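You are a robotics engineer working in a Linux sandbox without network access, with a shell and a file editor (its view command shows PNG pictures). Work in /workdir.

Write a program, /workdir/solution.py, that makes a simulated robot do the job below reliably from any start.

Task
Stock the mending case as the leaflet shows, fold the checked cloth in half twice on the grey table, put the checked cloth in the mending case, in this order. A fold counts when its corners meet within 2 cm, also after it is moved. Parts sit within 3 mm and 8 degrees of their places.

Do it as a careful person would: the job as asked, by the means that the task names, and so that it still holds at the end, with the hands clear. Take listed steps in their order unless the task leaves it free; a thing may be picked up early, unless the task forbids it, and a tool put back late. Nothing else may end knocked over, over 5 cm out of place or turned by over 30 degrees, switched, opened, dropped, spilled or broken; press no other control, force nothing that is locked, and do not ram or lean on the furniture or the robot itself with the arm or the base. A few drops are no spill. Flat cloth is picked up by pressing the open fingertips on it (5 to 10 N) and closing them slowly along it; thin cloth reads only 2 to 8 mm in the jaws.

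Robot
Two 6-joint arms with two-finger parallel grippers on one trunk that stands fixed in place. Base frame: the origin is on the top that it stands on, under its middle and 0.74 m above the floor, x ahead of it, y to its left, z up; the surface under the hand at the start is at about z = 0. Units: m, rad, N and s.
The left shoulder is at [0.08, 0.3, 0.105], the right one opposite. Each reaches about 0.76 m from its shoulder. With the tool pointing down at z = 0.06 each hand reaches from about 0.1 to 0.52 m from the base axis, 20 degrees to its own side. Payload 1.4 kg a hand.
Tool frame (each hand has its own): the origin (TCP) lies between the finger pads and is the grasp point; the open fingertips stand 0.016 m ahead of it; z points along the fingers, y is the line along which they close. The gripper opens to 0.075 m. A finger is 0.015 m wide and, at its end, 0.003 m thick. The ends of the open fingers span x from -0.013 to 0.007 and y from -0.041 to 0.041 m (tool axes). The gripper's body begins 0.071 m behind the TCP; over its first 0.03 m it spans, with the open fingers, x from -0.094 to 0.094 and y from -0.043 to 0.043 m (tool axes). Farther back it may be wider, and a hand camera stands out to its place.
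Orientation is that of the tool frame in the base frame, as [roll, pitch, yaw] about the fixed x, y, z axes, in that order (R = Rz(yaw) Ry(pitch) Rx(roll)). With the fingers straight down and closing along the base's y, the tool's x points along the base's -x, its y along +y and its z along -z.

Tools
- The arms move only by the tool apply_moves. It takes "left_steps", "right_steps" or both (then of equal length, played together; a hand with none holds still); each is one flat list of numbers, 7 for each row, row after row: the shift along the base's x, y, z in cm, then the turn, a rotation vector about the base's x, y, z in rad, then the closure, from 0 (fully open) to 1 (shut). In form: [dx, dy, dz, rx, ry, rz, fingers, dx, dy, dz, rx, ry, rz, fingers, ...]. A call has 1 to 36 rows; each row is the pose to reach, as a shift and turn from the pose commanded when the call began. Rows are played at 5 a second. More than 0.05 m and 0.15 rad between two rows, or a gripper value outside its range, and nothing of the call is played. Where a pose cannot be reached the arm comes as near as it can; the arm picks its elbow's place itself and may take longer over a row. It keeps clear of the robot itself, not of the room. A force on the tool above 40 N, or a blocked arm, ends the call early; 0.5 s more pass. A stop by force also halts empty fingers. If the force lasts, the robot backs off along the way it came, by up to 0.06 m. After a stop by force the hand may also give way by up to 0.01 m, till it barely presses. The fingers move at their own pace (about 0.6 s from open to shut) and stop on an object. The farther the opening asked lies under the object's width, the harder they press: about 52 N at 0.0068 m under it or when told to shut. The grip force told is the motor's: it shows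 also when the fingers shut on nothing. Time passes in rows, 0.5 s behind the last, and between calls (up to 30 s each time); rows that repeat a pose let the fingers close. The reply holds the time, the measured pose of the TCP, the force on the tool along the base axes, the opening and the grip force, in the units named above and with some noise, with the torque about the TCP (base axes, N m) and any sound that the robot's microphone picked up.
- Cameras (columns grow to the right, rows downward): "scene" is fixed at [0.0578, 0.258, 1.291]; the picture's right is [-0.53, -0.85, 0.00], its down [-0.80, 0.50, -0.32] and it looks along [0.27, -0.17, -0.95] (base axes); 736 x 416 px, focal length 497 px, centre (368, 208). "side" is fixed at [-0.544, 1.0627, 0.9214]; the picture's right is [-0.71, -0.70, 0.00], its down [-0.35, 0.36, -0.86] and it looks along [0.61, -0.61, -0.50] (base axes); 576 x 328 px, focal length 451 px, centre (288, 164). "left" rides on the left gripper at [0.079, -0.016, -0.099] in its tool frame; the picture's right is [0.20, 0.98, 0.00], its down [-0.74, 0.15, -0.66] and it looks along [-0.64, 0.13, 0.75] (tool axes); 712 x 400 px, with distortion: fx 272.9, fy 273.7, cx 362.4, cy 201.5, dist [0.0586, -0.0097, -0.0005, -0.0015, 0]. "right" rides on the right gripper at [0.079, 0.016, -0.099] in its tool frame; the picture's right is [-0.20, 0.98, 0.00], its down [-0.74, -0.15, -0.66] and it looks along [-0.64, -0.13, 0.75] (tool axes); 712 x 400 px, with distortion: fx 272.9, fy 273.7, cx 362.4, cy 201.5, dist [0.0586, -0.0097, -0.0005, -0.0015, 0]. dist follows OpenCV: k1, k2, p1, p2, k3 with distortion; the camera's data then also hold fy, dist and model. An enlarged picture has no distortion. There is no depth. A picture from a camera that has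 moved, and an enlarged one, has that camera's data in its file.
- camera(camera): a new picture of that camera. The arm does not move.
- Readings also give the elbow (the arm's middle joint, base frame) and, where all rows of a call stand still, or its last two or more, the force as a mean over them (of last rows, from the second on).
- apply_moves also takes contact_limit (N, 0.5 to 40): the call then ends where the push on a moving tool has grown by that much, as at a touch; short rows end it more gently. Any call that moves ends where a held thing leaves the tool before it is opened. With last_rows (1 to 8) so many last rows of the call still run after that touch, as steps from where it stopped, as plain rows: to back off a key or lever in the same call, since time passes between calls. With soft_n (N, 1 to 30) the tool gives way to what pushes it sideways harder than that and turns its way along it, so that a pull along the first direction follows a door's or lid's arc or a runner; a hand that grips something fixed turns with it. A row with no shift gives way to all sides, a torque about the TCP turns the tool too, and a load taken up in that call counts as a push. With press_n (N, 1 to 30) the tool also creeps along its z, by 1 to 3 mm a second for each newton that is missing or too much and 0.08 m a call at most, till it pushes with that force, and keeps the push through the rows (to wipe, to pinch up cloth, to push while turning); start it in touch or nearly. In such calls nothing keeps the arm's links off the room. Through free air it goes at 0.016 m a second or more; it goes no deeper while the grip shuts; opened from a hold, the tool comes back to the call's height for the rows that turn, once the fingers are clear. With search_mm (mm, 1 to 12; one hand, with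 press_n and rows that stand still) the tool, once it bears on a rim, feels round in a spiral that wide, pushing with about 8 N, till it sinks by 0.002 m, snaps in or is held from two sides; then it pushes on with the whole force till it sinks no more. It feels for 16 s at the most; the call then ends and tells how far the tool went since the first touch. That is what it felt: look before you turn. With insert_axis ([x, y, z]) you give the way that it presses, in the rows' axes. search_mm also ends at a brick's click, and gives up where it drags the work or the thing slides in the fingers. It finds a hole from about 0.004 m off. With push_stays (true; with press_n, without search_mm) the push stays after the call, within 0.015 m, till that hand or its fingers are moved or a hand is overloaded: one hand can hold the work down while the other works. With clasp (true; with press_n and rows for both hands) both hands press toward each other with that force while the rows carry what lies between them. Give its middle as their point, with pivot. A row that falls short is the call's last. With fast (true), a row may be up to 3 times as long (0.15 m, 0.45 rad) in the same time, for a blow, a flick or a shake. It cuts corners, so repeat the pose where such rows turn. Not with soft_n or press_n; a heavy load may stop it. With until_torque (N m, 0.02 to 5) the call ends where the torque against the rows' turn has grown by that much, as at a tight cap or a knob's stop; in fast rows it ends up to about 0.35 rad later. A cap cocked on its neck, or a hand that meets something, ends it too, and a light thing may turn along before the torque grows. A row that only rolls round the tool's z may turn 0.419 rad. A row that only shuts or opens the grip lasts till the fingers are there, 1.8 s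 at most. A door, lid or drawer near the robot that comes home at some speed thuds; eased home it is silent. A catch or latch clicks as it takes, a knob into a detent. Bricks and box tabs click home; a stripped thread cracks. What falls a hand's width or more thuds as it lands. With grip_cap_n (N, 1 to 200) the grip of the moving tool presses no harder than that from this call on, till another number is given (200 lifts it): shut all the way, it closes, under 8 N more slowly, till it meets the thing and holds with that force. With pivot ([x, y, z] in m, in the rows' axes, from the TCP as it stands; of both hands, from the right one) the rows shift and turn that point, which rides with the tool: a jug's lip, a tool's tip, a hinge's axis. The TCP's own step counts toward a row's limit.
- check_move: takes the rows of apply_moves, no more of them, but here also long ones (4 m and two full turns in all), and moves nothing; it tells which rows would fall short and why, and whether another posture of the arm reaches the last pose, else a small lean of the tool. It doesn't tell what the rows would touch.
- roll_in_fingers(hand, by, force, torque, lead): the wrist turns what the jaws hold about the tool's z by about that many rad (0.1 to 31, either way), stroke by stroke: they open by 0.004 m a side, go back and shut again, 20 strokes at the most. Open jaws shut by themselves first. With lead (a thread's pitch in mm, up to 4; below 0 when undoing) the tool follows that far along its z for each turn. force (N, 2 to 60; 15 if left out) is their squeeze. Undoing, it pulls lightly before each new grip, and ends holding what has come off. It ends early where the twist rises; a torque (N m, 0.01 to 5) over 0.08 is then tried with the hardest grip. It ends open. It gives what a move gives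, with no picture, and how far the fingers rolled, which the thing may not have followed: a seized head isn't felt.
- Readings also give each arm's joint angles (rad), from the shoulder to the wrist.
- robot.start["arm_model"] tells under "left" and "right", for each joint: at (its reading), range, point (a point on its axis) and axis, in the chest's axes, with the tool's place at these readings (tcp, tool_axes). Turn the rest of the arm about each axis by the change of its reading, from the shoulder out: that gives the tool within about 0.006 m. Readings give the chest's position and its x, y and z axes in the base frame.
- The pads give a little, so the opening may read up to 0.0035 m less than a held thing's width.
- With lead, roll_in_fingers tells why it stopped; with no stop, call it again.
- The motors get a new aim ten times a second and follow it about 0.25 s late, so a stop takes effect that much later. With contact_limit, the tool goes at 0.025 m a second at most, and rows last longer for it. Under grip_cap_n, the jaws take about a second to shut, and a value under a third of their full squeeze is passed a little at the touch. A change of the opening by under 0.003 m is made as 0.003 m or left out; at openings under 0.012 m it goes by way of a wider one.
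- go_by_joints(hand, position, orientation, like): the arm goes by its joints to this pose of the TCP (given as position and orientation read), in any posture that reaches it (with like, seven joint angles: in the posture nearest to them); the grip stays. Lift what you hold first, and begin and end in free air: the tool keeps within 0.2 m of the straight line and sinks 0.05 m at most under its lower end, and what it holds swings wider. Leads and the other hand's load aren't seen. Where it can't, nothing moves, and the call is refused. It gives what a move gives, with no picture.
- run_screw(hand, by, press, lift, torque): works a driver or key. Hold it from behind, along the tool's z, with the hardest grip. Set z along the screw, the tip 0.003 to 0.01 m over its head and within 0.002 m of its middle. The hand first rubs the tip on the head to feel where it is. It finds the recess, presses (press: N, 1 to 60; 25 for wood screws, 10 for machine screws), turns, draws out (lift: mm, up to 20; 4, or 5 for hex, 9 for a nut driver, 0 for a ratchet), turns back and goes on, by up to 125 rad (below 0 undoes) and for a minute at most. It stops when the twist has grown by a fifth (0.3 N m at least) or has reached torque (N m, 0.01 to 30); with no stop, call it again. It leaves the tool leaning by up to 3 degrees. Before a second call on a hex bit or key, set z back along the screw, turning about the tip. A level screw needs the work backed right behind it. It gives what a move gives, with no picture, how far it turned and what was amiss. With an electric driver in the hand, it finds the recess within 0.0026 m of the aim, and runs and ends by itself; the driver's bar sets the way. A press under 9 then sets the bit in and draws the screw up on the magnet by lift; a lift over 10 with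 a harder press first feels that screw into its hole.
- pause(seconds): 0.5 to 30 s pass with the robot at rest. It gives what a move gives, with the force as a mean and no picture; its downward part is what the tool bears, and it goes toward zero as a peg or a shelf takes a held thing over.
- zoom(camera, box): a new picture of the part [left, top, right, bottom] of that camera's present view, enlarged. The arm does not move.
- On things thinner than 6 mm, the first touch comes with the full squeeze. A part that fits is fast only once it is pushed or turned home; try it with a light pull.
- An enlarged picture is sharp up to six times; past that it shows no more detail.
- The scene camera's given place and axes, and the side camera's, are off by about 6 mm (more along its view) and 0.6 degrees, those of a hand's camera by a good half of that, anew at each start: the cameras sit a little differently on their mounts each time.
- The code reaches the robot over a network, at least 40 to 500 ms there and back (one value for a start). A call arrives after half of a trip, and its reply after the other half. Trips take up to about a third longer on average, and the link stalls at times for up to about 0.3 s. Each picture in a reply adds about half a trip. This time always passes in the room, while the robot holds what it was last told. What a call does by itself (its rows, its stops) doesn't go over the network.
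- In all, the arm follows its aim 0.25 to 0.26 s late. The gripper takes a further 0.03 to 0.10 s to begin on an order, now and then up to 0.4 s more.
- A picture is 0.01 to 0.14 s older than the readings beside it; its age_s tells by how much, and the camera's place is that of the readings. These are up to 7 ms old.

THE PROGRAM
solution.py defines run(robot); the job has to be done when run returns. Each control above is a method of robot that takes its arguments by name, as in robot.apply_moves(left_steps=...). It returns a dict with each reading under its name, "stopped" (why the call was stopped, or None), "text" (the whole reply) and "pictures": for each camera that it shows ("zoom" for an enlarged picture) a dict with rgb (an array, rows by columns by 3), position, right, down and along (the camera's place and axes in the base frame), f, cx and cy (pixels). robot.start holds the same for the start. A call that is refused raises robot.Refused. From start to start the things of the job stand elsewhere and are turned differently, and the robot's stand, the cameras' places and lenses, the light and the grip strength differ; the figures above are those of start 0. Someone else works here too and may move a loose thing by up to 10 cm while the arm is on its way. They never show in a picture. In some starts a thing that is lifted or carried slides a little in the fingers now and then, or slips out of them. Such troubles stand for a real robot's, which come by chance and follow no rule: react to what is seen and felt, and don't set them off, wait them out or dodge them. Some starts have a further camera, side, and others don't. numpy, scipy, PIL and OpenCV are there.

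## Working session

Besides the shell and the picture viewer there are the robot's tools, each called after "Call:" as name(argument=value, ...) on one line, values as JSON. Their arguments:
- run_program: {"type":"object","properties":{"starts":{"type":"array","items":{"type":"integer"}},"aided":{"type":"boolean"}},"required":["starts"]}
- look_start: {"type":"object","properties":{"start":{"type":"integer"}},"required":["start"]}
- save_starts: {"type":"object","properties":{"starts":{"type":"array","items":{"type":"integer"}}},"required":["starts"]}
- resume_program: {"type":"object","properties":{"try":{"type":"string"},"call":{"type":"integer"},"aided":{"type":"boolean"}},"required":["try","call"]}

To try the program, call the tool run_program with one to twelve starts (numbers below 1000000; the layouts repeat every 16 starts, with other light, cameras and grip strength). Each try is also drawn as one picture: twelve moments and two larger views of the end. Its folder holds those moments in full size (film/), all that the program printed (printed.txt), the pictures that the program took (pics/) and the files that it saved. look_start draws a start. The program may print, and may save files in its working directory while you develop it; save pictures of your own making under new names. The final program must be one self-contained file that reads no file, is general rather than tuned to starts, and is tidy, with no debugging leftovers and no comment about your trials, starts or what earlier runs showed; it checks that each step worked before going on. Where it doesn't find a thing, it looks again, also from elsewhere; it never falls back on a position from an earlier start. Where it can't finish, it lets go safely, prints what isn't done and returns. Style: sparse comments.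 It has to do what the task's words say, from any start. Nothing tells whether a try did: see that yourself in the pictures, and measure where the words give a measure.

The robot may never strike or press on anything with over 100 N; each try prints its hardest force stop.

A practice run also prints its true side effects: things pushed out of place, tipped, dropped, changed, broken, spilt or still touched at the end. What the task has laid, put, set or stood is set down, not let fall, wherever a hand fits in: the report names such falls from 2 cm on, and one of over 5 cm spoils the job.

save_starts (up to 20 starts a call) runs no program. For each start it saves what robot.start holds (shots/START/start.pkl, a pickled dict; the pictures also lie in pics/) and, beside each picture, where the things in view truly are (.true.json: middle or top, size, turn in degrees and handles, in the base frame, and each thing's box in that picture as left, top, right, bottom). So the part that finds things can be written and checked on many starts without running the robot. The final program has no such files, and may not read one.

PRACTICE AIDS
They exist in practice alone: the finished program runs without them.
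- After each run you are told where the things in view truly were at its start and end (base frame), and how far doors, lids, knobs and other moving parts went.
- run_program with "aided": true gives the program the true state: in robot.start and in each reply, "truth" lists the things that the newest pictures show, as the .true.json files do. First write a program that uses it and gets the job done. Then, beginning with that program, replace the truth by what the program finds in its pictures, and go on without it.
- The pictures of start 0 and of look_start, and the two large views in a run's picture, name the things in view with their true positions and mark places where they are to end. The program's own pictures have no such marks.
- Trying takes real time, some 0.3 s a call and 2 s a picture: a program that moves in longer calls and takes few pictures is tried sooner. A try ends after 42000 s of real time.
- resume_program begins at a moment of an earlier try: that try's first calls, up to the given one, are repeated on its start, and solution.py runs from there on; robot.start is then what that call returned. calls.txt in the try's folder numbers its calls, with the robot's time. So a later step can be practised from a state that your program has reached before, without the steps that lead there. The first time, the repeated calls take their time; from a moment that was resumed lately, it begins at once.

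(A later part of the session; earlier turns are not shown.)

```bash
cd /workdir && ./cs 063 | grep -v "^held\|^shut" | cut -c1-130
```

```text
== 0
GAP 2.6 2.2
now down 440,356,1 432,28,2 408,30,10 408,355,10 | 409,340,7 408,45,10
now open 444,354,1 432,28,2 417,28,4 417,353,6 | 414,339,28 411,43,30
now flat 449,351,1 432,28,1 416,27,2 422,342,3 | 418,340,4 416,43,6
sheet 0.92 03:-27,-10 z1,3 12:-16,0 z1,2 | max 28 0.017 0.51
move l 6 [398.5 159.7 62.8] F [-3.0, 1.5, -2.8] gap 0.0 38.1 right hand out of reach, approached as far as the arm can: row 5 (row
move r 6 [164.9 108.3 51.8] F [0.3, -0.8, -2.1] gap 0.0 39.0 right hand out of reach, approached as far as the arm can: row 5 (row
sheet 0.92 03:-20,20 z1,3 12:-6,15 z1,2 | max 28 0.016 0.52
move l 6 [398.1 137. 44.3] F [1.1, 0.1, -1.0] gap 0.0 38.2 right hand out of reach, approached as far as the arm can: row 4 (row 4
move r 6 [163. 132.6 47.5] F [-1.1, -5.2, -1.0] gap 0.0 39.4 right hand out of reach, approached as far as the arm can: row 4 (row
CRASH Stopped('the left arm fell short') [('run', 2130), ('fold', 1993), ('arrange', 1985), ('slide', 1973), ('carry', 1192), ('pl
== 2
GAP 2.5 2.8
now down 439,249,1 440,-84,2 421,-83,7 407,241,10 | 407,230,7 423,-66,8
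now open 439,249,1 440,-84,2 429,-82,3 421,242,4 | 413,229,27 428,-66,26
now flat 439,249,1 440,-85,1 424,-82,7 425,243,3 | 417,229,3 432,-65,4
sheet 0.93 03:-12,-7 z1,3 12:-12,2 z2,6 | max 14 0.017 0.52
GAP 3.1 3.4
now down 290,-42,17 269,-52,1 268,-51,3 276,-37,40 | 238,76,13 281,-16,19
now open 297,-30,36 269,-53,1 269,-52,3 276,-23,52 | 249,82,42 285,-20,37
now open 312,-34,8 276,-52,1 276,-51,3 246,-50,2 | 233,75,33 275,-23,35
now open 323,-27,25 292,-48,1 292,-48,3 261,-49,2 | 238,77,33 283,-33,36
sheet 0.90 @285,-66 3:-62,-22,-24 2:-31,-21,-23 1:-31,-21,-25 | max 70 0.029 0.27
GAP 3.1 [20.7 -4.5 3.1]
way | @324,-306 3:14,16,-17 2:-1,-10,-16 1:-2,-11,-18 | max 31 0.041 0.25
way | @323,-287 3:15,9,-35 2:-3,4,-33 1:-4,4,-35 | max 39 0.041 0.23
GAP 3.1
sheet 0.90 @323,-285 3:17,10,-38 2:-2,10,-36 1:-3,9,-38 | max 42 0.044 0.25
== 9
GAP 2.0 2.7
now down 441,257,1 443,-75,1 418,-77,10 410,247,12 | 408,235,8 418,-62,9
now open 441,257,1 443,-75,1 425,-77,4 425,249,4 | 413,235,28 422,-62,26
now flat 441,257,1 442,-75,1 425,-77,2 431,249,3 | 417,235,2 428,-61,7
sheet 0.94 03:-10,-8 z1,3 12:-17,-2 z1,2 | max 17 0.015 0.52
GAP 3.6 3.6
now down 283,-37,16 274,-38,1 267,-28,3 275,-36,35 | 249,88,12 281,-17,12
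now open 291,-30,35 274,-38,1 268,-28,2 289,-24,41 | 261,91,42 291,-15,38
now open 315,-34,16 280,-39,1 274,-30,2 267,-39,18 | 246,84,35 281,-17,32
now open 333,-34,15 297,-38,1 291,-30,2 279,-41,8 | 254,86,35 291,-31,32
sheet 0.89 @307,-42 3:-54,-7,-7 2:-42,4,-13 1:-36,-4,-14 | max 54 0.027 0.27
GAP 5.3 [14.2 0.4 0.8]
way | @385,-249 3:12,7,-8 2:15,-1,-15 1:9,-2,-16 | max 21 0.054 0.25
way | @383,-234 3:15,6,-23 2:14,6,-27 1:7,3,-28 | max 31 0.045 0.23
GAP 2.6
sheet 0.90 @384,-234 3:19,5,-23 2:15,5,-25 1:8,3,-26 | max 30 0.033 0.25
== 29
GAP 2.1 2.7
now down 438,295,1 444,-39,1 423,-39,6 409,285,13 | 412,274,8 421,-21,7
now open 438,295,1 444,-39,2 432,-39,4 421,287,5 | 414,275,27 425,-23,28
now flat 438,295,1 443,-39,1 429,-38,3 428,287,3 | 419,275,2 431,-21,8
sheet 0.93 03:-9,-8 z1,3 12:-13,1 z1,3 | max 13 0.015 0.51
GAP 3.6 3.4
left None
CRASH Trouble('a of the cloth is not where it should be') [('run', 2130), ('fold', 1998), ('make', 1855), ('aim_at_other_end', 173
== 45
GAP 2.7 2.2
now down 438,283,1 441,-50,2 421,-48,10 408,275,10 | 409,263,8 420,-32,9
now open 438,283,1 440,-50,2 434,-49,4 421,277,3 | 413,264,27 423,-33,30
now flat 438,283,1 441,-50,1 439,-50,2 426,277,3 | 418,264,4 427,-33,3
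sheet 0.92 03:-10,-6 z1,3 12:0,1 z1,3 | max 11 0.016 0.52
GAP 3.7 3.4
now down 277,-12,15 269,-13,1 268,-12,2 264,-7,36 | 235,115,12 266,12,13
now open 288,-4,22 266,-11,1 265,-12,3 280,10,37 | 246,120,41 276,14,36
now open 311,-3,7 282,-9,1 281,-11,3 295,13,27 | 233,113,36 266,13,32
now open 327,-4,7 299,-6,1 298,-8,3 274,-7,1 | 234,115,34 275,2,31
sheet 0.89 @306,1 3:-53,-3,-6 2:-29,-4,-4 1:-28,-2,-6 | max 53 0.024 0.27
GAP 2.9 [15.9 -1.2 1. ]
way | @309,-217 3:12,26,-20 2:8,1,-18 1:9,1,-20 | max 34 0.041 0.26
way | @308,-206 3:10,24,-22 2:12,-5,-21 1:14,-5,-22 | max 34 0.036 0.25
GAP 2.9
sheet 0.92 @308,-202 3:11,20,-23 2:13,-4,-23 1:15,-4,-24 | max 32 0.032 0.27
```

```bash
cd /workdir && ./cg2 063 ready2 "pressed|shut|held|pinch|aim" | grep -v "^shut" | cut -c1-150; python3 wv.py "063_start[294]*" 4 480 "who=='see_corners' and cam=='right' and n>95" crop
```

```text
== 0
== 2
r pinch 0:-2,-4,1 3:-9,7,3
now pressed 461,-67,1 129,-91,2 130,-79,6 453,-59,3 | 422,71,1 446,-40,5
now shut 448,-64,1 145,-85,2 144,-77,4 447,-58,28 | 426,72,0 445,-40,5
r aim_at_other_end 1:-3,-3,2 2:-4,5,4
held r0:27,-0,8 r3:8,1,-12 gaps 3.1 3.1
now aimed 342,-42,48 268,-50,2 267,-42,4 332,-33,72 | 340,90,52 340,-15,51
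== 9
r pinch 0:2,-0,1 3:-7,9,3
now pressed 462,-53,1 131,-75,1 127,-58,2 452,-46,3 | 425,85,0 441,-29,3
now shut 444,-45,7 149,-71,1 145,-55,2 445,-44,29 | 427,86,-0 445,-29,3
r aim_at_other_end 1:-2,5,1 2:-7,20,2
held r0:15,0,4 r3:3,2,-13 gaps 3.6 3.4
now aimed 338,-18,55 273,-38,1 268,-23,2 331,-15,74 | 340,109,52 339,0,51
== 29
r pinch 0:2,-2,1 3:-7,7,3
TIGHT r ['fold', 'make', 'take_up', 'pinch'] 3 [0.42 -0.16 0.05] own 210 range 0.59
now pressed 458,-28,1 125,-40,1 126,-26,3 450,-22,3 | 428,111,-1 441,-1,3
TIGHT r ['make', 'take_up', 'pinch', 'squeeze'] 2 [0.44 -0.15 0.04] own 209 range 0.54
now shut 443,-24,4 143,-32,1 143,-24,3 444,-18,29 | 436,110,-1 441,-1,3
TIGHT r ['take_up', 'pinch', 'go', 'carry'] 5 [0.44 -0.15 0.05] own 210 range 0.56
CRASH Trouble('a of the cloth is not where it should be') [('run', 2130), ('fold', 1998), ('make', 1855), ('aim_at_other_end', 1738), ('see_corners', 
== 45
r pinch 0:3,-1,1 3:-4,9,3
TIGHT r ['fold', 'make', 'take_up', 'pinch'] 9 [0.42 -0.16 0.04] own 210 range 0.56
now pressed 462,-32,1 130,-43,1 131,-42,3 455,-25,3 | 429,106,2 442,-6,2
TIGHT r ['make', 'take_up', 'pinch', 'squeeze'] 8 [0.44 -0.16 0.04] own 208 range 0.49
now shut 451,-30,1 150,-40,1 149,-39,2 448,-27,26 | 433,106,1 444,-7,2
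TIGHT r ['take_up', 'pinch', 'go', 'carry'] 11 [0.44 -0.16 0.04] own 209 range 0.51
r aim_at_other_end 1:4,1,1 2:3,2,2
held r0:24,-5,6 r3:7,-3,-12 gaps 3.7 3.4
now aimed 345,-5,49 264,-10,1 263,-9,2 336,2,71 | 340,127,53 340,21,48
7
```

View /workdir/v/a.png

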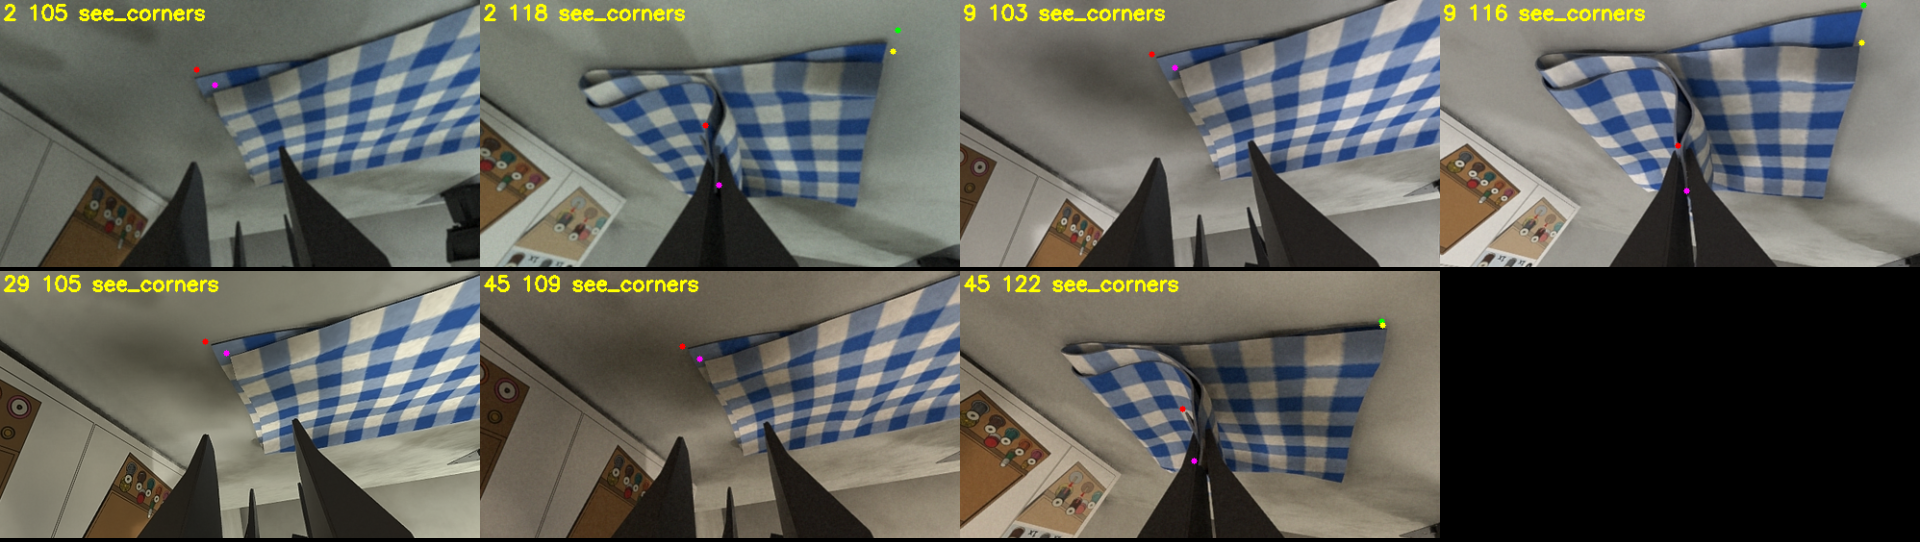

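```bash
cd /workdir; ./cs 059 | grep -E "^==|^sheet|^held|^now open" | cut -c1-110; ./cs 046 | grep -E "^==|^sheet|^held" | cut -c1-110
```

```text
== 2
sheet 0.93 03:-25,2 z1,5 12:2,10 z2,5 | max 25 0.017 0.52
held l1:15,3,8 l2:22,10,2 gaps 3.4 3.1
now open 234,98,1 256,106,18 233,117,13 234,81,2 | 270,89,40 277,-9,38
now open 246,97,1 252,99,17 242,113,7 245,81,2 | 254,85,33 267,-4,36
now open 256,99,1 263,93,17 254,114,7 255,82,2 | 257,100,30 273,-7,33
sheet 0.89 @252,74 3:-1,-16,1 2:-1,16,6 1:7,-6,16 | max 32 0.031 0.26
sheet 0.90 @475,-286 3:-17,0,2 2:14,-4,6 1:-4,-10,15 | max 31 0.036 0.27
== 6
sheet 0.88 03:-29,3 z1,4 12:-5,9 z2,4 | max 29 0.017 0.52
held l1:8,1,18 l2:16,1,7 gaps 4.0 2.5
now open 246,248,1 264,237,20 256,250,15 243,228,2 | 278,228,42 268,125,33
now open 256,248,1 260,232,16 254,249,12 254,228,2 | 262,227,36 255,126,26
now open 267,247,1 272,236,15 264,247,12 266,228,2 | 267,239,34 262,128,28
sheet 0.88 @272,238 3:-1,-19,1 2:-3,0,11 1:5,-11,14 | max 21 0.029 0.27
sheet 0.88 @525,-37 3:-18,2,1 2:-3,2,14 1:-12,-11,16 | max 22 0.038 0.26
== 9
sheet 0.94 03:-23,1 z1,3 12:-1,9 z2,5 | max 23 0.019 0.53
held l1:9,3,9 l2:16,11,8 gaps 3.7 3.7
now open 235,111,1 257,113,19 238,124,13 237,96,2 | 270,103,41 282,-1,38
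now open 246,111,1 250,110,11 243,124,9 248,97,3 | 253,96,33 268,-2,30
now open 256,111,1 261,107,13 252,123,9 259,97,3 | 253,113,32 279,-0,30
sheet 0.89 @264,104 3:3,-14,2 2:-4,12,8 1:5,-4,12 | max 27 0.03 0.28
sheet 0.90 @521,-235 3:-14,0,2 2:3,-2,10 1:-9,-11,12 | max 18 0.04 0.25
== 13
sheet 0.91 03:-28,5 z1,4 12:3,12 z2,4 | max 28 0.017 0.52
held l1:15,2,11 l2:14,-1,-15 gaps 3.0 2.8
now open 234,119,1 253,116,14 225,135,9 248,121,2 | 268,106,41 276,9,36
now open 245,119,1 257,114,17 235,136,4 259,121,3 | 253,101,36 263,5,31
now open 253,118,1 263,121,14 244,137,2 268,120,2 | 254,117,34 269,9,31
sheet 0.90 @252,134 3:15,2,1 2:-9,19,1 1:10,3,13 | max 29 0.036 0.28
sheet 0.90 @452,-184 3:0,-4,2 2:11,0,17 1:-1,-4,12 | max 20 0.04 0.27
== 29
sheet 0.92 03:-25,4 z1,3 12:1,10 z1,5 | max 25 0.018 0.52
held l1:13,-0,8 l2:10,1,-18 gaps 3.2 3.6
now open 236,136,1 260,141,20 236,147,10 237,119,2 | 276,124,41 284,24,37
now open 247,138,1 254,131,16 248,146,10 248,122,2 | 260,120,32 275,24,32
now open 257,138,1 266,136,16 258,148,9 257,122,2 | 258,137,32 278,26,34
sheet 0.90 @257,126 3:0,-16,1 2:0,10,8 1:9,-2,15 | max 26 0.029 0.27
sheet 0.92 @460,-186 3:-19,0,2 2:3,-4,12 1:-6,-14,18 | max 24 0.036 0.25
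== 45
sheet 0.92 03:-26,3 z1,2 12:0,10 z1,4 | max 26 0.018 0.51
held l1:14,1,8 l2:16,-1,-13 gaps 3.4 8.3
now open 237,139,1 277,137,23 270,148,36 239,123,2 | 273,125,41 276,25,36
now open 250,142,1 256,144,17 248,154,10 251,128,3 | 256,122,35 264,26,31
now open 257,145,1 261,146,15 257,160,7 255,134,2 | 259,134,35 271,30,31
sheet 0.91 @264,152 3:-2,-11,1 2:0,15,6 1:4,1,14 | max 26 0.028 0.28
sheet 0.94 @468,-185 3:-12,0,2 2:14,-2,7 1:4,-10,15 | max 26 0.032 0.26
== 0
sheet 0.92 03:-20,-6 z1,6 12:-8,1 z2,5 | max 21 0.016 0.52
held l1:9,-2,12 l2:9,-2,11 gaps 3.6 2.6
sheet 0.93 @282,254 0,8,1 0,-7,10 -8,0,15 8,0,3 | max 20 0.032 0.27
sheet 0.90 @535,-70 7,12,6 -5,-11,16 -1,0,23 0,-2,8 | max 27 0.033 0.26
== 2
sheet 0.92 03:-20,-6 z1,6 12:-7,1 z2,4 | max 21 0.016 0.51
held l1:15,3,10 l2:14,4,5 gaps 3.4 2.5
sheet 0.93 @252,82 -4,4,1 8,-2,18 -6,4,12 0,-8,3 | max 21 0.029 0.27
sheet 0.95 @472,-54 4,4,1 -2,-10,18 4,6,12 -8,0,3 | max 22 0.028 0.27
== 9
sheet 0.93 03:-19,-5 z1,6 12:-6,2 z2,4 | max 20 0.016 0.51
held l1:14,4,9 l2:17,3,7 gaps 4.3 3.7
sheet 0.94 @272,103 0,4,1 2,0,13 -6,2,14 6,-7,3 | max 18 0.029 0.27
sheet 0.93 @522,-256 2,11,6 3,-16,20 2,2,20 -8,3,8 | max 30 0.033 0.27
== 13
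sheet 0.92 03:-21,-3 z1,5 12:-6,2 z2,5 | max 21 0.015 0.5
held l1:18,3,11 l2:20,5,7 gaps 3.4 6.8
sheet 0.91 @262,140 -3,6,1 4,-2,17 -4,4,12 2,-8,3 | max 19 0.027 0.27
sheet 0.92 @471,-209 4,10,6 0,-14,22 4,-1,18 -9,4,8 | max 29 0.034 0.26
== 29
sheet 0.93 03:-20,-6 z1,5 12:-6,0 z2,5 | max 21 0.016 0.51
held l1:9,1,8 l2:8,-0,9 gaps 3.4 2.2
sheet 0.90 @270,158 -4,7,1 2,-8,8 -8,0,15 10,2,3 | max 21 0.028 0.27
sheet 0.94 @457,-203 4,11,6 -3,-9,15 0,3,22 0,-5,8 | max 23 0.033 0.26
== 45
sheet 0.92 03:-20,-4 z1,5 12:-8,0 z2,5 | max 20 0.015 0.51
held l1:13,1,8 l2:15,1,5 gaps 2.2 2.1
sheet 0.95 @275,151 -5,1,1 6,1,6 -7,1,14 5,-3,3 | max 16 0.036 0.27
sheet 0.92 @457,-201 0,10,6 5,-12,11 1,5,19 -5,-3,8 | max 23 0.039 0.27
```

```bash
cd /workdir && cat > el.py <<'EOF'
import sys,glob,re,numpy as np
for d in sorted(glob.glob(f'runs/{sys.argv[1]}')):
    print(d)
    for l in open(d+'/log.txt'):
        if 'STATE fold1' in l: break
        m=re.match(r'\d+ \d+s +now (\w+) (.*) \| (.*)',l)
        if m:
            C=np.array([[float(x) for x in p.split(',')] for p in (m[2]+' '+m[3]).split()]); n=np.linalg.norm
            print(f'{m[1]:9s} 01 {n(C[0]-C[1]):.0f} 23 {n(C[2]-C[3]):.0f} tips {n(C[4]-C[5]):.0f}  3-l',C[3]-C[4],'2-r',C[2]-C[5])
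EOF
python3 el.py "063_start[29]"; grep -h splays runs/063_start[29]/log.txt; python3 wv.py "063_start[29]" 2 800 "who=='leave' and n<95"
```

```text
runs/063_start2
pressed   01 334 23 334 tips 299  3-l [15. 17.  3.] 2-r [ 12. -19.  -1.]
shut      01 334 23 329 tips 301  3-l [-1. 11.  4.] 2-r [  0. -17.  -1.]
hanging   01 334 23 317 tips 294  3-l [ 1. 10.  4.] 2-r [  1. -13.   0.]
trailing  01 333 23 320 tips 292  3-l [ 1. 12.  2.] 2-r [  0. -16.  -2.]
aimed     01 333 23 327 tips 299  3-l [ 0. 11.  3.] 2-r [ -3. -17.  -2.]
aimed     01 333 23 326 tips 299  3-l [ 0. 10.  3.] 2-r [ -2. -17.  -2.]
down      01 333 23 324 tips 296  3-l [ 0. 11.  3.] 2-r [ -2. -17.  -1.]
open      01 333 23 324 tips 295  3-l [  8.  13. -23.] 2-r [  1. -16. -23.]
flat      01 334 23 325 tips 294  3-l [ 8. 14.  0.] 2-r [ -8. -17.   3.]
runs/063_start9
pressed   01 332 23 334 tips 301  3-l [15. 18.  4.] 2-r [ 15. -15.   1.]
shut      01 333 23 328 tips 302  3-l [ 1. 12.  5.] 2-r [  1. -14.   2.]
hanging   01 334 23 316 tips 294  3-l [ 0. 10.  4.] 2-r [  1. -12.   3.]
trailing  01 330 23 321 tips 296  3-l [ 1. 11.  3.] 2-r [  0. -14.   1.]
aimed     01 332 23 327 tips 301  3-l [ 0. 12.  3.] 2-r [  0. -14.   1.]
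aimed     01 331 23 326 tips 299  3-l [ 0. 12.  4.] 2-r [ -1. -15.   1.]
down      01 332 23 324 tips 297  3-l [ 2. 12.  4.] 2-r [  0. -15.   1.]
open      01 332 23 326 tips 297  3-l [ 12.  14. -24.] 2-r [  3. -15. -22.]
flat      01 332 23 326 tips 296  3-l [14. 14.  1.] 2-r [ -3. -16.  -5.]
21 38s  splays 0.15 0.15
93 157s  splays 0.6 0.55
21 40s  splays 0.15 0.19
91 176s  splays 0.6 0.55
4
```

View /workdir/v/a.png

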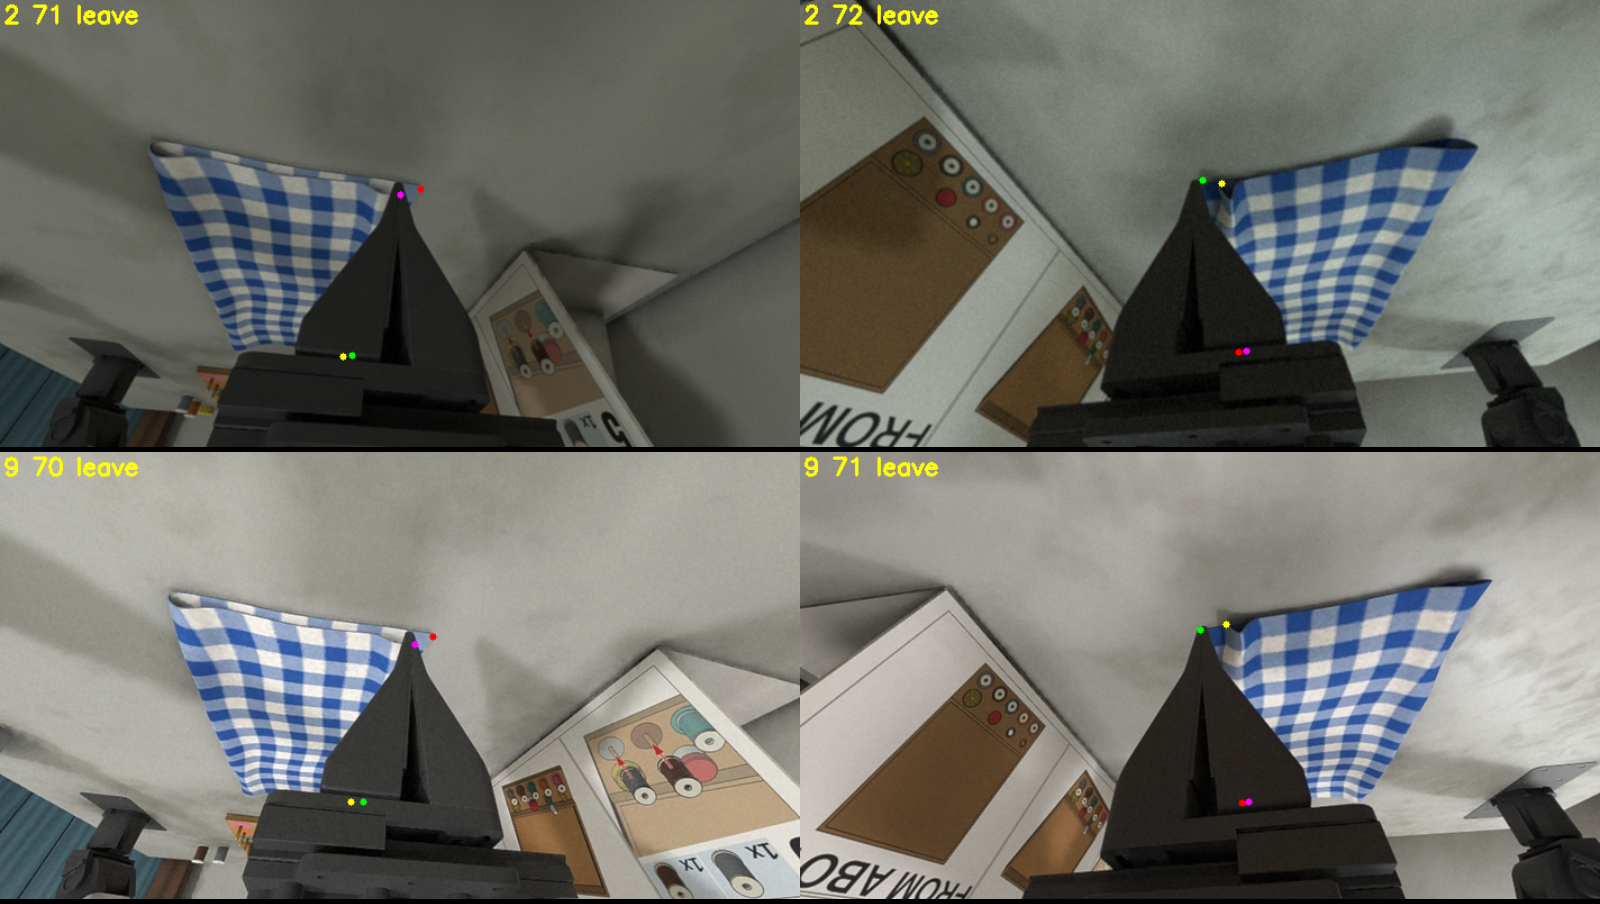

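```bash
cd /workdir && sed -n 12,200p src/1_geometry.py | grep -v '^$'; cat x/c11.py; grep -n "TRAY\|WALL\|FLOOR\|BOARD" src/3_room.py | head -20
```

```text
X, Y, Z = np.eye(3)
class Trouble(Exception):
    """A step did not work."""
class Stopped(Trouble):
    """The robot broke off a move."""
# ---------------------------------------------------------------- geometry
def norm(v):
    return np.linalg.norm(v, axis=-1)
def unit(v):
    return v / np.maximum(norm(v), 1e-9)[..., None]
def rot(vector):
    return Rotation.from_rotvec(vector).as_matrix()
def rotvec(matrix):
    return Rotation.from_matrix(matrix[..., :3, :3]).as_rotvec()
def pose(position, matrix=np.eye(3)):
    position = np.asarray(position, float)
    frame = np.zeros(np.broadcast_shapes(position.shape[:-1], matrix.shape[:-2]) + (4, 4))
    frame[..., :3, :3], frame[..., :3, 3], frame[..., 3, 3] = matrix[..., :3, :3], position, 1
    return frame
def place(frame):
    return frame[..., :3, 3]
def apply(frame, points):
    points = np.asarray(points, float)
    if frame.ndim == 2:
        return points @ frame[:3, :3].T + place(frame)
    return points @ frame[:, :3, :3].swapaxes(1, 2) + place(frame)[:, None]
def inverse(frame):
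    return np.linalg.inv(frame)
def shifted(frame, by):
    return pose(by) @ frame
def backed(tools, distance):
    return tools @ pose(-distance * Z)
def nudged(frame, change):
    return pose(place(frame) + change[:3], rot(change[3:6]) @ frame[:3, :3])
def flat(v):
    return v * [1, 1, 0]
def heading(v):
    return np.arctan2(v[..., 1], v[..., 0])
def grid(*axes):
    return np.stack(np.meshgrid(*axes, indexing='ij'), -1).reshape(-1, len(axes)).astype(float)
def span(reach, step):
    return np.arange(-round(reach / step), round(reach / step) + 1) * step
def line(start, end, step=.02, turn=.1, rows=1):
    """Poses on the straight way from start (left out) to end."""
    change = np.r_[place(end) - place(start), rotvec(end @ inverse(start))]
    rows = int(np.ceil(max(norm(change[:3]) / step, norm(change[3:]) / turn, rows)))
    return [nudged(start, change * (i + 1) / rows) for i in range(rows)]
# -------------------------------------------------------------- kinematics
ROOTS = {'left': pose([.06, .3, .105]), 'right': pose([.06, -.3, .105])}
DOWN = np.diag([-1., 1., -1.])
WRIST = np.array([-.044, 0, -.1663])
CAMERA = pose([.078, .017, -.0997], rot([-.5154, -.632, 1.6906]))
TIP = .016
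OPEN = .075
LOWER = np.array([-2.583, -1.536, -1.536, -3.107, -1.536, -2.059])
UPPER = np.array([2.583, 2.059, 1.483, -.035, 1.536, 2.059])
def hand_down(yaw, lean=0.):
    """Fingers down, camera looking along yaw; a positive lean points them ahead."""
    return rot(np.multiply.outer(yaw, Z)) @ rot(-np.multiply.outer(lean, Y)) @ DOWN
def tip(tools):
    return place(tools) + TIP * tools[..., :3, 2]
def at_tip(points, matrices):
    return backed(pose(points, matrices), TIP)
def swung(tool, turns):
    """The tool turned about its fingertips."""
    return at_tip(tip(tool), rot(turns) @ tool[:3, :3])
def links(root, joints):
    """Frames of upper arm, forearm, wrist and tool for rows of joint angles."""
    def turn(i, axis):
        return rot(np.multiply.outer(joints[..., i], axis))
    upper = root @ pose(0 * Z, turn(0, Z)) @ pose([.02, 0, 0], turn(1, Y))
    fore = upper @ pose([0, 0, .264], turn(2, Y))
    wrist = fore @ pose([.245, 0, .06], turn(3, Y))
    tool = wrist @ pose([0, 0, -.074], turn(4, -X) @ turn(5, -Z) @ DOWN) @ pose(-WRIST)
    return upper, fore, wrist, tool
def forward(root, joints):
    return links(root, joints)[3]
def backward(root, tool):
    """Joint angles for tool poses; NaN where the arm is too short."""
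    tool = inverse(root) @ tool
    wrist = place(tool) + tool[..., :3, :3] @ WRIST
    swing = heading(wrist)
    rest = rot(-np.multiply.outer(swing, Z)) @ tool[..., :3, :3] @ DOWN
    pitch = np.arctan2(rest[..., 0, 2], rest[..., 2, 2])
    bend = np.arcsin(np.clip(rest[..., 1, 2], -1, 1))
    roll = -np.arctan2(rest[..., 1, 0], rest[..., 1, 1])
    out = norm(flat(wrist)) - .02 + .074 * np.sin(pitch)
    up = wrist[..., 2] + .074 * np.cos(pitch)
    fore = np.hypot(.245, .06)
    cosine = (out ** 2 + up ** 2 - .264 ** 2 - fore ** 2) / (2 * .264 * fore)
    fold = np.where(abs(cosine) < 1, np.arccos(np.clip(cosine, -1, 1)), np.nan)
    shoulder = np.arctan2(out, up) - np.arctan2(fore * np.sin(fold), .264 + fore * np.cos(fold))
    elbow = fold - np.arctan2(.245, .06)
    return np.stack([swing, shoulder, elbow, pitch - shoulder - elbow, bend, roll], -1)
def sag(joints):
    """How far the joints give under the arm's weight, unseen by the motors."""
    upper, fore, hand = np.cumsum(joints[..., 1:4], -1).T
    wrist = -1.42 * np.sin(hand)
    elbow = wrist + 1.28 * np.sin(fore) + 4.38 * np.cos(fore)
    return np.array([elbow + 7.44 * np.sin(upper), elbow, wrist]).T * [.0008, .0008, .009] @ np.eye(6)[1:4]
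def in_range(joints, margin=.015):
    bent = joints[..., 2] > -1.15 + 2 * margin
    return ((joints > LOWER + margin) & (joints < UPPER - margin)).all(-1) & bent
def finger_thickness(z):
    return np.interp(z, [-.055, -.014, TIP], [.028, .007, .003])
FINGER = np.array([[.007, -.066], [.007, TIP], [-.005, TIP], [-.049, -.027], [-.097, -.049],
                   [-.097, -.066]])
def finger_balls(gap):
    """Balls (x, y, z, radius) along the rims of both fingers, in the tool frame."""
    rim = np.vstack([np.linspace(a, b, int(norm(b - a) / .007) + 1, endpoint=False)
                     for a, b in zip(FINGER[:-1], FINGER[1:])])
    inset = np.c_[np.clip(rim[:, 0], -.094, .0055), np.minimum(rim[:, 1], TIP - .0015)]
    return np.array([[x, side * (gap / 2 + y), z, .0015] for x, z in inset for side in (1, -1)
                     for y in (.0015, finger_thickness(z) - .0015)])
HAND_BALLS = np.vstack([
    grid(np.linspace(-.083, -.005, 4), np.linspace(-.038, .038, 4), [-.079], [.015]),
    grid([-.044], [0], [-.11, -.14, -.166], [.036]),
    grid(np.linspace(0, .065, 6), [.013], [-.112], [.008]),
    [[.091, .019, -.111, .019]]])
LINK_BALLS = (grid([0], [0], np.linspace(0, .264, 9), [.042]),
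              np.linspace([0, 0, .03, .05], [.245, 0, .06, .04], 7),
              np.array([[.045, 0, -.074, .042], [.07, 0, -.074, .032], [.035, 0, -.03, .035]]))

def run(robot):
  try:
    f,rig=resume(robot); T.update(room=1,lead=.004,path=((.19,.04),(.12,.04),(.03,.032),(.0,.014),(.02,.012),(.03,.012),(.04,.012),(.05,.012))); f.stow(); f.survey()
  except Exception as e: dev('CRASH',repr(e),[(x.name,x.lineno) for x in traceback.extract_tb(e.__traceback__)])
41:    boxes = [([CASE_FRONT, -1, 0], [TRAY_FRONT, CASE_SIDE, BOARD]),
42:             ([TRAY_FRONT, -1, 0], [CASE_BACK, CASE_SIDE, TRAY_FLOOR]),
43:             ([TRAY_FRONT, -1, 0], [TRAY_FRONT + WALL, CASE_SIDE, WALL_TOP]),
44:             ([CASE_BACK - WALL, -1, 0], [CASE_BACK, CASE_SIDE, WALL_TOP]),
45:             ([TRAY_FRONT, CASE_SIDE - WALL, 0], [CASE_BACK, CASE_SIDE, WALL_TOP])]
```

```bash
cd /workdir && grep -n "TRAY_FRONT *[,=]\|TRAY_MIDDLE *=" src/*.py | head -4; cat > x/c11.py <<'EOF'

def run(robot):
  try:
    f,rig=resume(robot); a=rig.right
    if place(f.sheet.frame)[1]>f.tray[1,3]+.1:
        T.update(path=((.19,.045),(.12,.045),(.03,.032),(.0,.014),(.015,.012))); f.stow(); save_state(f,rig,'stowed')
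    K=flat(place(f.tray))+[.11,.11,0]
    def C(tag):
        rig.call('camera',camera='scene'); c=true_corners(rig); dev(tag,*[f'{i}:{x[0]:.0f},{x[1]:.0f},{x[2]:.0f}' for i in (0,3,2,1) for x in [(c[i]-K)*1000]],'tip',((tip(a.tool)-K)*1000).round(),'max',round(norm(c[:,None]-c).max()*1000)); return c
    c=C('first'); a.set_opening(0)
    def t(p,h): return a.leaning([at_tip(flat(p)+h*Z,hand_down(-PI/2,0))])[0]
    def peek():
        a.travel(t(K+[-.04,-.06,0],.07)); a.set_opening(OPEN); a.look(K+grid([-.1,.02],[-.1,.02],[0,.02])); a.set_opening(0)
    peek()
    c1=flat(c[1])+.004*Y; p=c1+[-.012,-.014,0]; d=K-c1
    a.travel(t(p-.01*Y,.05)); a.settle(t(p-.01*Y,.03))
    a.follow([a.pressing(t(p-(h-.008)*.6*Y,h),k*3) for h,k in ((.024,0),(.02,0),(.015,0),(.011,0),(.008,.3),(.008,1),(.008,1))])
    C('pressed')
    for lo,hi in ((0,.6),(.6,1),(1,1.15),(1.15,1.3)):
        a.follow([a.pressing(t(p+k*d,.008),3) for k in np.linspace(lo,hi,5)[1:]]); C(hi)
    a.follow([t(tip(a.tool),h) for h in (.008,.015,.025,.05,.05)]); C('left'); peek()
  except Exception as e: dev('CRASH',repr(e),[(x.name,x.lineno) for x in traceback.extract_tb(e.__traceback__)])
EOF
python3 rb.py "060_*" slid x/c11.py
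```

```text
src/2_vision.py:188:CASE_FRONT, CASE_BACK, CASE_SIDE, TRAY_FRONT, WALL = -.023, .297, .117, .063, .006
src/2_vision.py:189:TRAY_MIDDLE = np.array([.18, 0, TRAY_FLOOR])
src/2_vision.py:213:    board, tray = rectangle(CASE_FRONT, .05, CASE_SIDE, BOARD), rectangle(TRAY_FRONT, CASE_BACK, CASE_SIDE, WALL_TOP)
src/3_room.py:41:    boxes = [([CASE_FRONT, -1, 0], [TRAY_FRONT, CASE_SIDE, BOARD]),
2136 lines
060_start13:slid:173 060_start2:slid:158 060_start29:slid:158 060_start45:slid:162 060_start9:slid:155
```

Call:
resume_program(try="060_start2", call=158, aided=true)

```text
start 2: the program ran to its end; ended at 334 s after 51 calls; force stops 0; side effects: none; picture: runs/064_start2/film.png
truly, at the start (base frame, m): cotton spool middle [0.306, -0.59, 0.017], turned 42.0 degrees; cotton spool middle [0.118, -0.582, 0.017], turned -128.0 degrees; cotton spool middle [0.396, -0.587, 0.017], turned -150.0 degrees; cotton spool middle [-0.015, -0.398, 0.017], turned 23.0 degrees; cotton spool middle [0.114, -0.524, 0.017], turned 66.0 degrees; pin pot middle [0.403, -0.642, 0.013], turned 72.0 degrees; thimble middle [0.24, -0.616, 0.011], turned 137.0 degrees; needle tube middle [0.537, -0.478, 0.031], turned -17.0 degrees; tape measure middle [0.127, -0.659, 0.008], turned 171.0 degrees; checked cloth middle [0.277, -0.04, 0.001], its own corners [[0.059, 0.07, 0.002], [0.166, -0.246, 0.001], [0.483, -0.146, 0.001], [0.377, 0.17, 0.001]], 100% lying open; grey table top [0.298, -0.17, 0.0], turned -90.0 degrees; mending case top [0.391, -0.392, 0.005], turned -90.0 degrees; mending case middle [0.348, -0.392, 0.017], turned -90.0 degrees; mending kit leaflet middle [0.613, -0.023, 0.143], turned -88.0 degrees
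truly, at the end (base frame, m): cotton spool middle [0.306, -0.59, 0.017], turned 42.0 degrees; cotton spool middle [0.118, -0.582, 0.017], turned -128.0 degrees; cotton spool middle [0.396, -0.587, 0.017], turned -150.0 degrees; cotton spool middle [-0.015, -0.398, 0.017], turned 23.0 degrees; cotton spool middle [0.114, -0.524, 0.017], turned 66.0 degrees; pin pot middle [0.403, -0.642, 0.013], turned 72.0 degrees; thimble middle [0.24, -0.616, 0.011], turned 137.0 degrees; needle tube middle [0.537, -0.478, 0.031], turned -17.0 degrees; tape measure middle [0.127, -0.659, 0.008], turned 171.0 degrees; checked cloth middle [0.419, -0.359, 0.01], its own corners [[0.494, -0.282, 0.006], [0.5, -0.285, 0.023], [0.494, -0.282, 0.022], [0.483, -0.282, 0.008]], 25% lying open; grey table top [0.298, -0.17, 0.0], turned -90.0 degrees; mending case top [0.391, -0.392, 0.005], turned -90.0 degrees; mending case middle [0.348, -0.392, 0.017], turned -90.0 degrees; mending kit leaflet middle [0.613, -0.023, 0.143], turned -88.0 degrees
```

Call:
resume_program(try="060_start45", call=162, aided=true)

```text
start 45: the program ran to its end; ended at 360 s after 53 calls; force stops 0; side effects: none; picture: runs/065_start45/film.png
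truly, at the start (base frame, m): cotton spool middle [0.056, -0.473, 0.017], turned -27.0 degrees; cotton spool middle [0.288, -0.62, 0.017], turned 107.0 degrees; cotton spool middle [0.468, -0.498, 0.017], turned 150.0 degrees; cotton spool middle [0.14, -0.47, 0.017], turned 128.0 degrees; cotton spool middle [0.198, -0.545, 0.017], turned -156.0 degrees; pin pot middle [0.396, -0.567, 0.013], turned 113.0 degrees; thimble middle [0.585, -0.343, 0.011], turned 150.0 degrees; needle tube middle [0.487, -0.581, 0.031], turned -117.0 degrees; tape measure middle [0.256, -0.475, 0.008], turned 70.0 degrees; checked cloth middle [0.334, 0.066, 0.001], its own corners [[0.168, 0.244, 0.002], [0.159, -0.089, 0.001], [0.491, -0.105, 0.001], [0.5, 0.229, 0.001]], 100% lying open; grey table top [0.298, -0.07, 0.0], turned -90.0 degrees; mending case top [0.391, -0.292, 0.005], turned -90.0 degrees; mending kit leaflet middle [0.613, 0.055, 0.143], turned -87.0 degrees
truly, at the end (base frame, m): cotton spool middle [0.056, -0.473, 0.017], turned -27.0 degrees; cotton spool middle [0.288, -0.62, 0.017], turned 107.0 degrees; cotton spool middle [0.468, -0.498, 0.017], turned 150.0 degrees; cotton spool middle [0.14, -0.47, 0.017], turned 128.0 degrees; cotton spool middle [0.198, -0.545, 0.017], turned -156.0 degrees; pin pot middle [0.396, -0.567, 0.013], turned 113.0 degrees; thimble middle [0.585, -0.343, 0.011], turned 150.0 degrees; needle tube middle [0.487, -0.581, 0.031], turned -117.0 degrees; tape measure middle [0.256, -0.475, 0.008], turned 70.0 degrees; checked cloth middle [0.42, -0.255, 0.011], its own corners [[0.487, -0.182, 0.013], [0.501, -0.184, 0.035], [0.485, -0.183, 0.042], [0.469, -0.179, 0.031]], 25% lying open; grey table top [0.298, -0.07,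 0.0], turned -90.0 degrees; mending case top [0.391, -0.292, 0.005], turned -90.0 degrees; mending case middle [0.348, -0.292, 0.017], turned -90.0 degrees; mending kit leaflet middle [0.613, 0.055, 0.143], turned -87.0 degrees
```

```bash
cd /workdir && ./ln 2 | grep -v "^way\|^beside\|^tip"; python3 wv.py "06[45]_*" 2 700 "who=='peek'"
```

```text
== 064_start2
shut | @474,-58 3:-14,-6,2 2:-6,4,14 1:-7,-12,16 | max 21 0.035 0.25
GAP 3.1 [19.2 -4.5 3.8]
laid | @484,-322 3:-13,-7,2 2:-2,-8,16 1:-3,-22,17 | max 27 0.045 0.24
GAP 2.8
STATE stowed
first 0:-13,-29,6 3:-26,-36,8 2:-15,-37,22 1:-15,-50,23 tip [-107. -146. 73.] max 27
pressed 0:-13,-28,6 3:-27,-35,8 2:-15,-37,21 1:-15,-49,20 tip [-28. -63. 9.] max 25
0.6 0:-9,-3,6 3:-22,-11,8 2:-10,-9,19 1:-9,-25,21 tip [-21. -38. 9.] max 27
1 0:-9,1,6 3:-19,0,7 2:-9,1,19 1:-2,-10,21 tip [-15. -21. 9.] max 24
1.15 0:-9,1,6 3:-20,1,7 2:-8,1,19 1:-1,-6,21 tip [-13. -15. 9.] max 24
1.3 0:-9,2,6 3:-20,1,7 2:-7,1,19 1:-1,-4,21 tip [-12. -11. 9.] max 23
left 0:-9,1,6 3:-20,1,8 2:-9,1,22 1:-2,-2,23 tip [-14. -13. 38.] max 23
== 065_start45
shut | @468,51 3:-18,-4,2 2:-4,3,8 1:-2,-12,16 | max 22 0.034 0.25
GAP 4.2 [19.1 -3.8 0.9]
laid | @483,-224 3:-17,-7,2 2:-1,-6,9 1:1,-22,15 | max 26 0.047 0.25
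GAP 3.8
STATE stowed
first 0:-13,-33,6 3:-30,-40,8 2:-14,-39,15 1:-12,-57,21 tip [-112. -160. 68.] max 29
pressed 0:-13,-33,6 3:-30,-41,8 2:-14,-40,17 1:-12,-55,15 tip [-25. -70. 7.] max 25
0.6 0:-15,-4,6 3:-30,-13,8 2:-14,-10,17 1:-7,-24,16 tip [-20. -40. 7.] max 27
1 0:-14,-1,6 3:-28,-2,19 2:-13,-1,29 1:-1,-8,17 tip [-15. -21. 8.] max 28
1.15 0:-15,-1,6 3:-28,-1,23 2:-11,0,31 1:-0,-2,18 tip [-14. -13. 7.] max 28
1.3 0:-15,-1,6 3:-27,-1,24 2:-10,-1,31 1:1,-1,19 tip [-13. -9. 7.] max 28
left 0:-13,-1,13 3:-31,2,31 2:-15,-2,42 1:1,-3,35 tip [-15. -11. 39.] max 33
pictures 6 views 5
pictures 6 views 5
4
```

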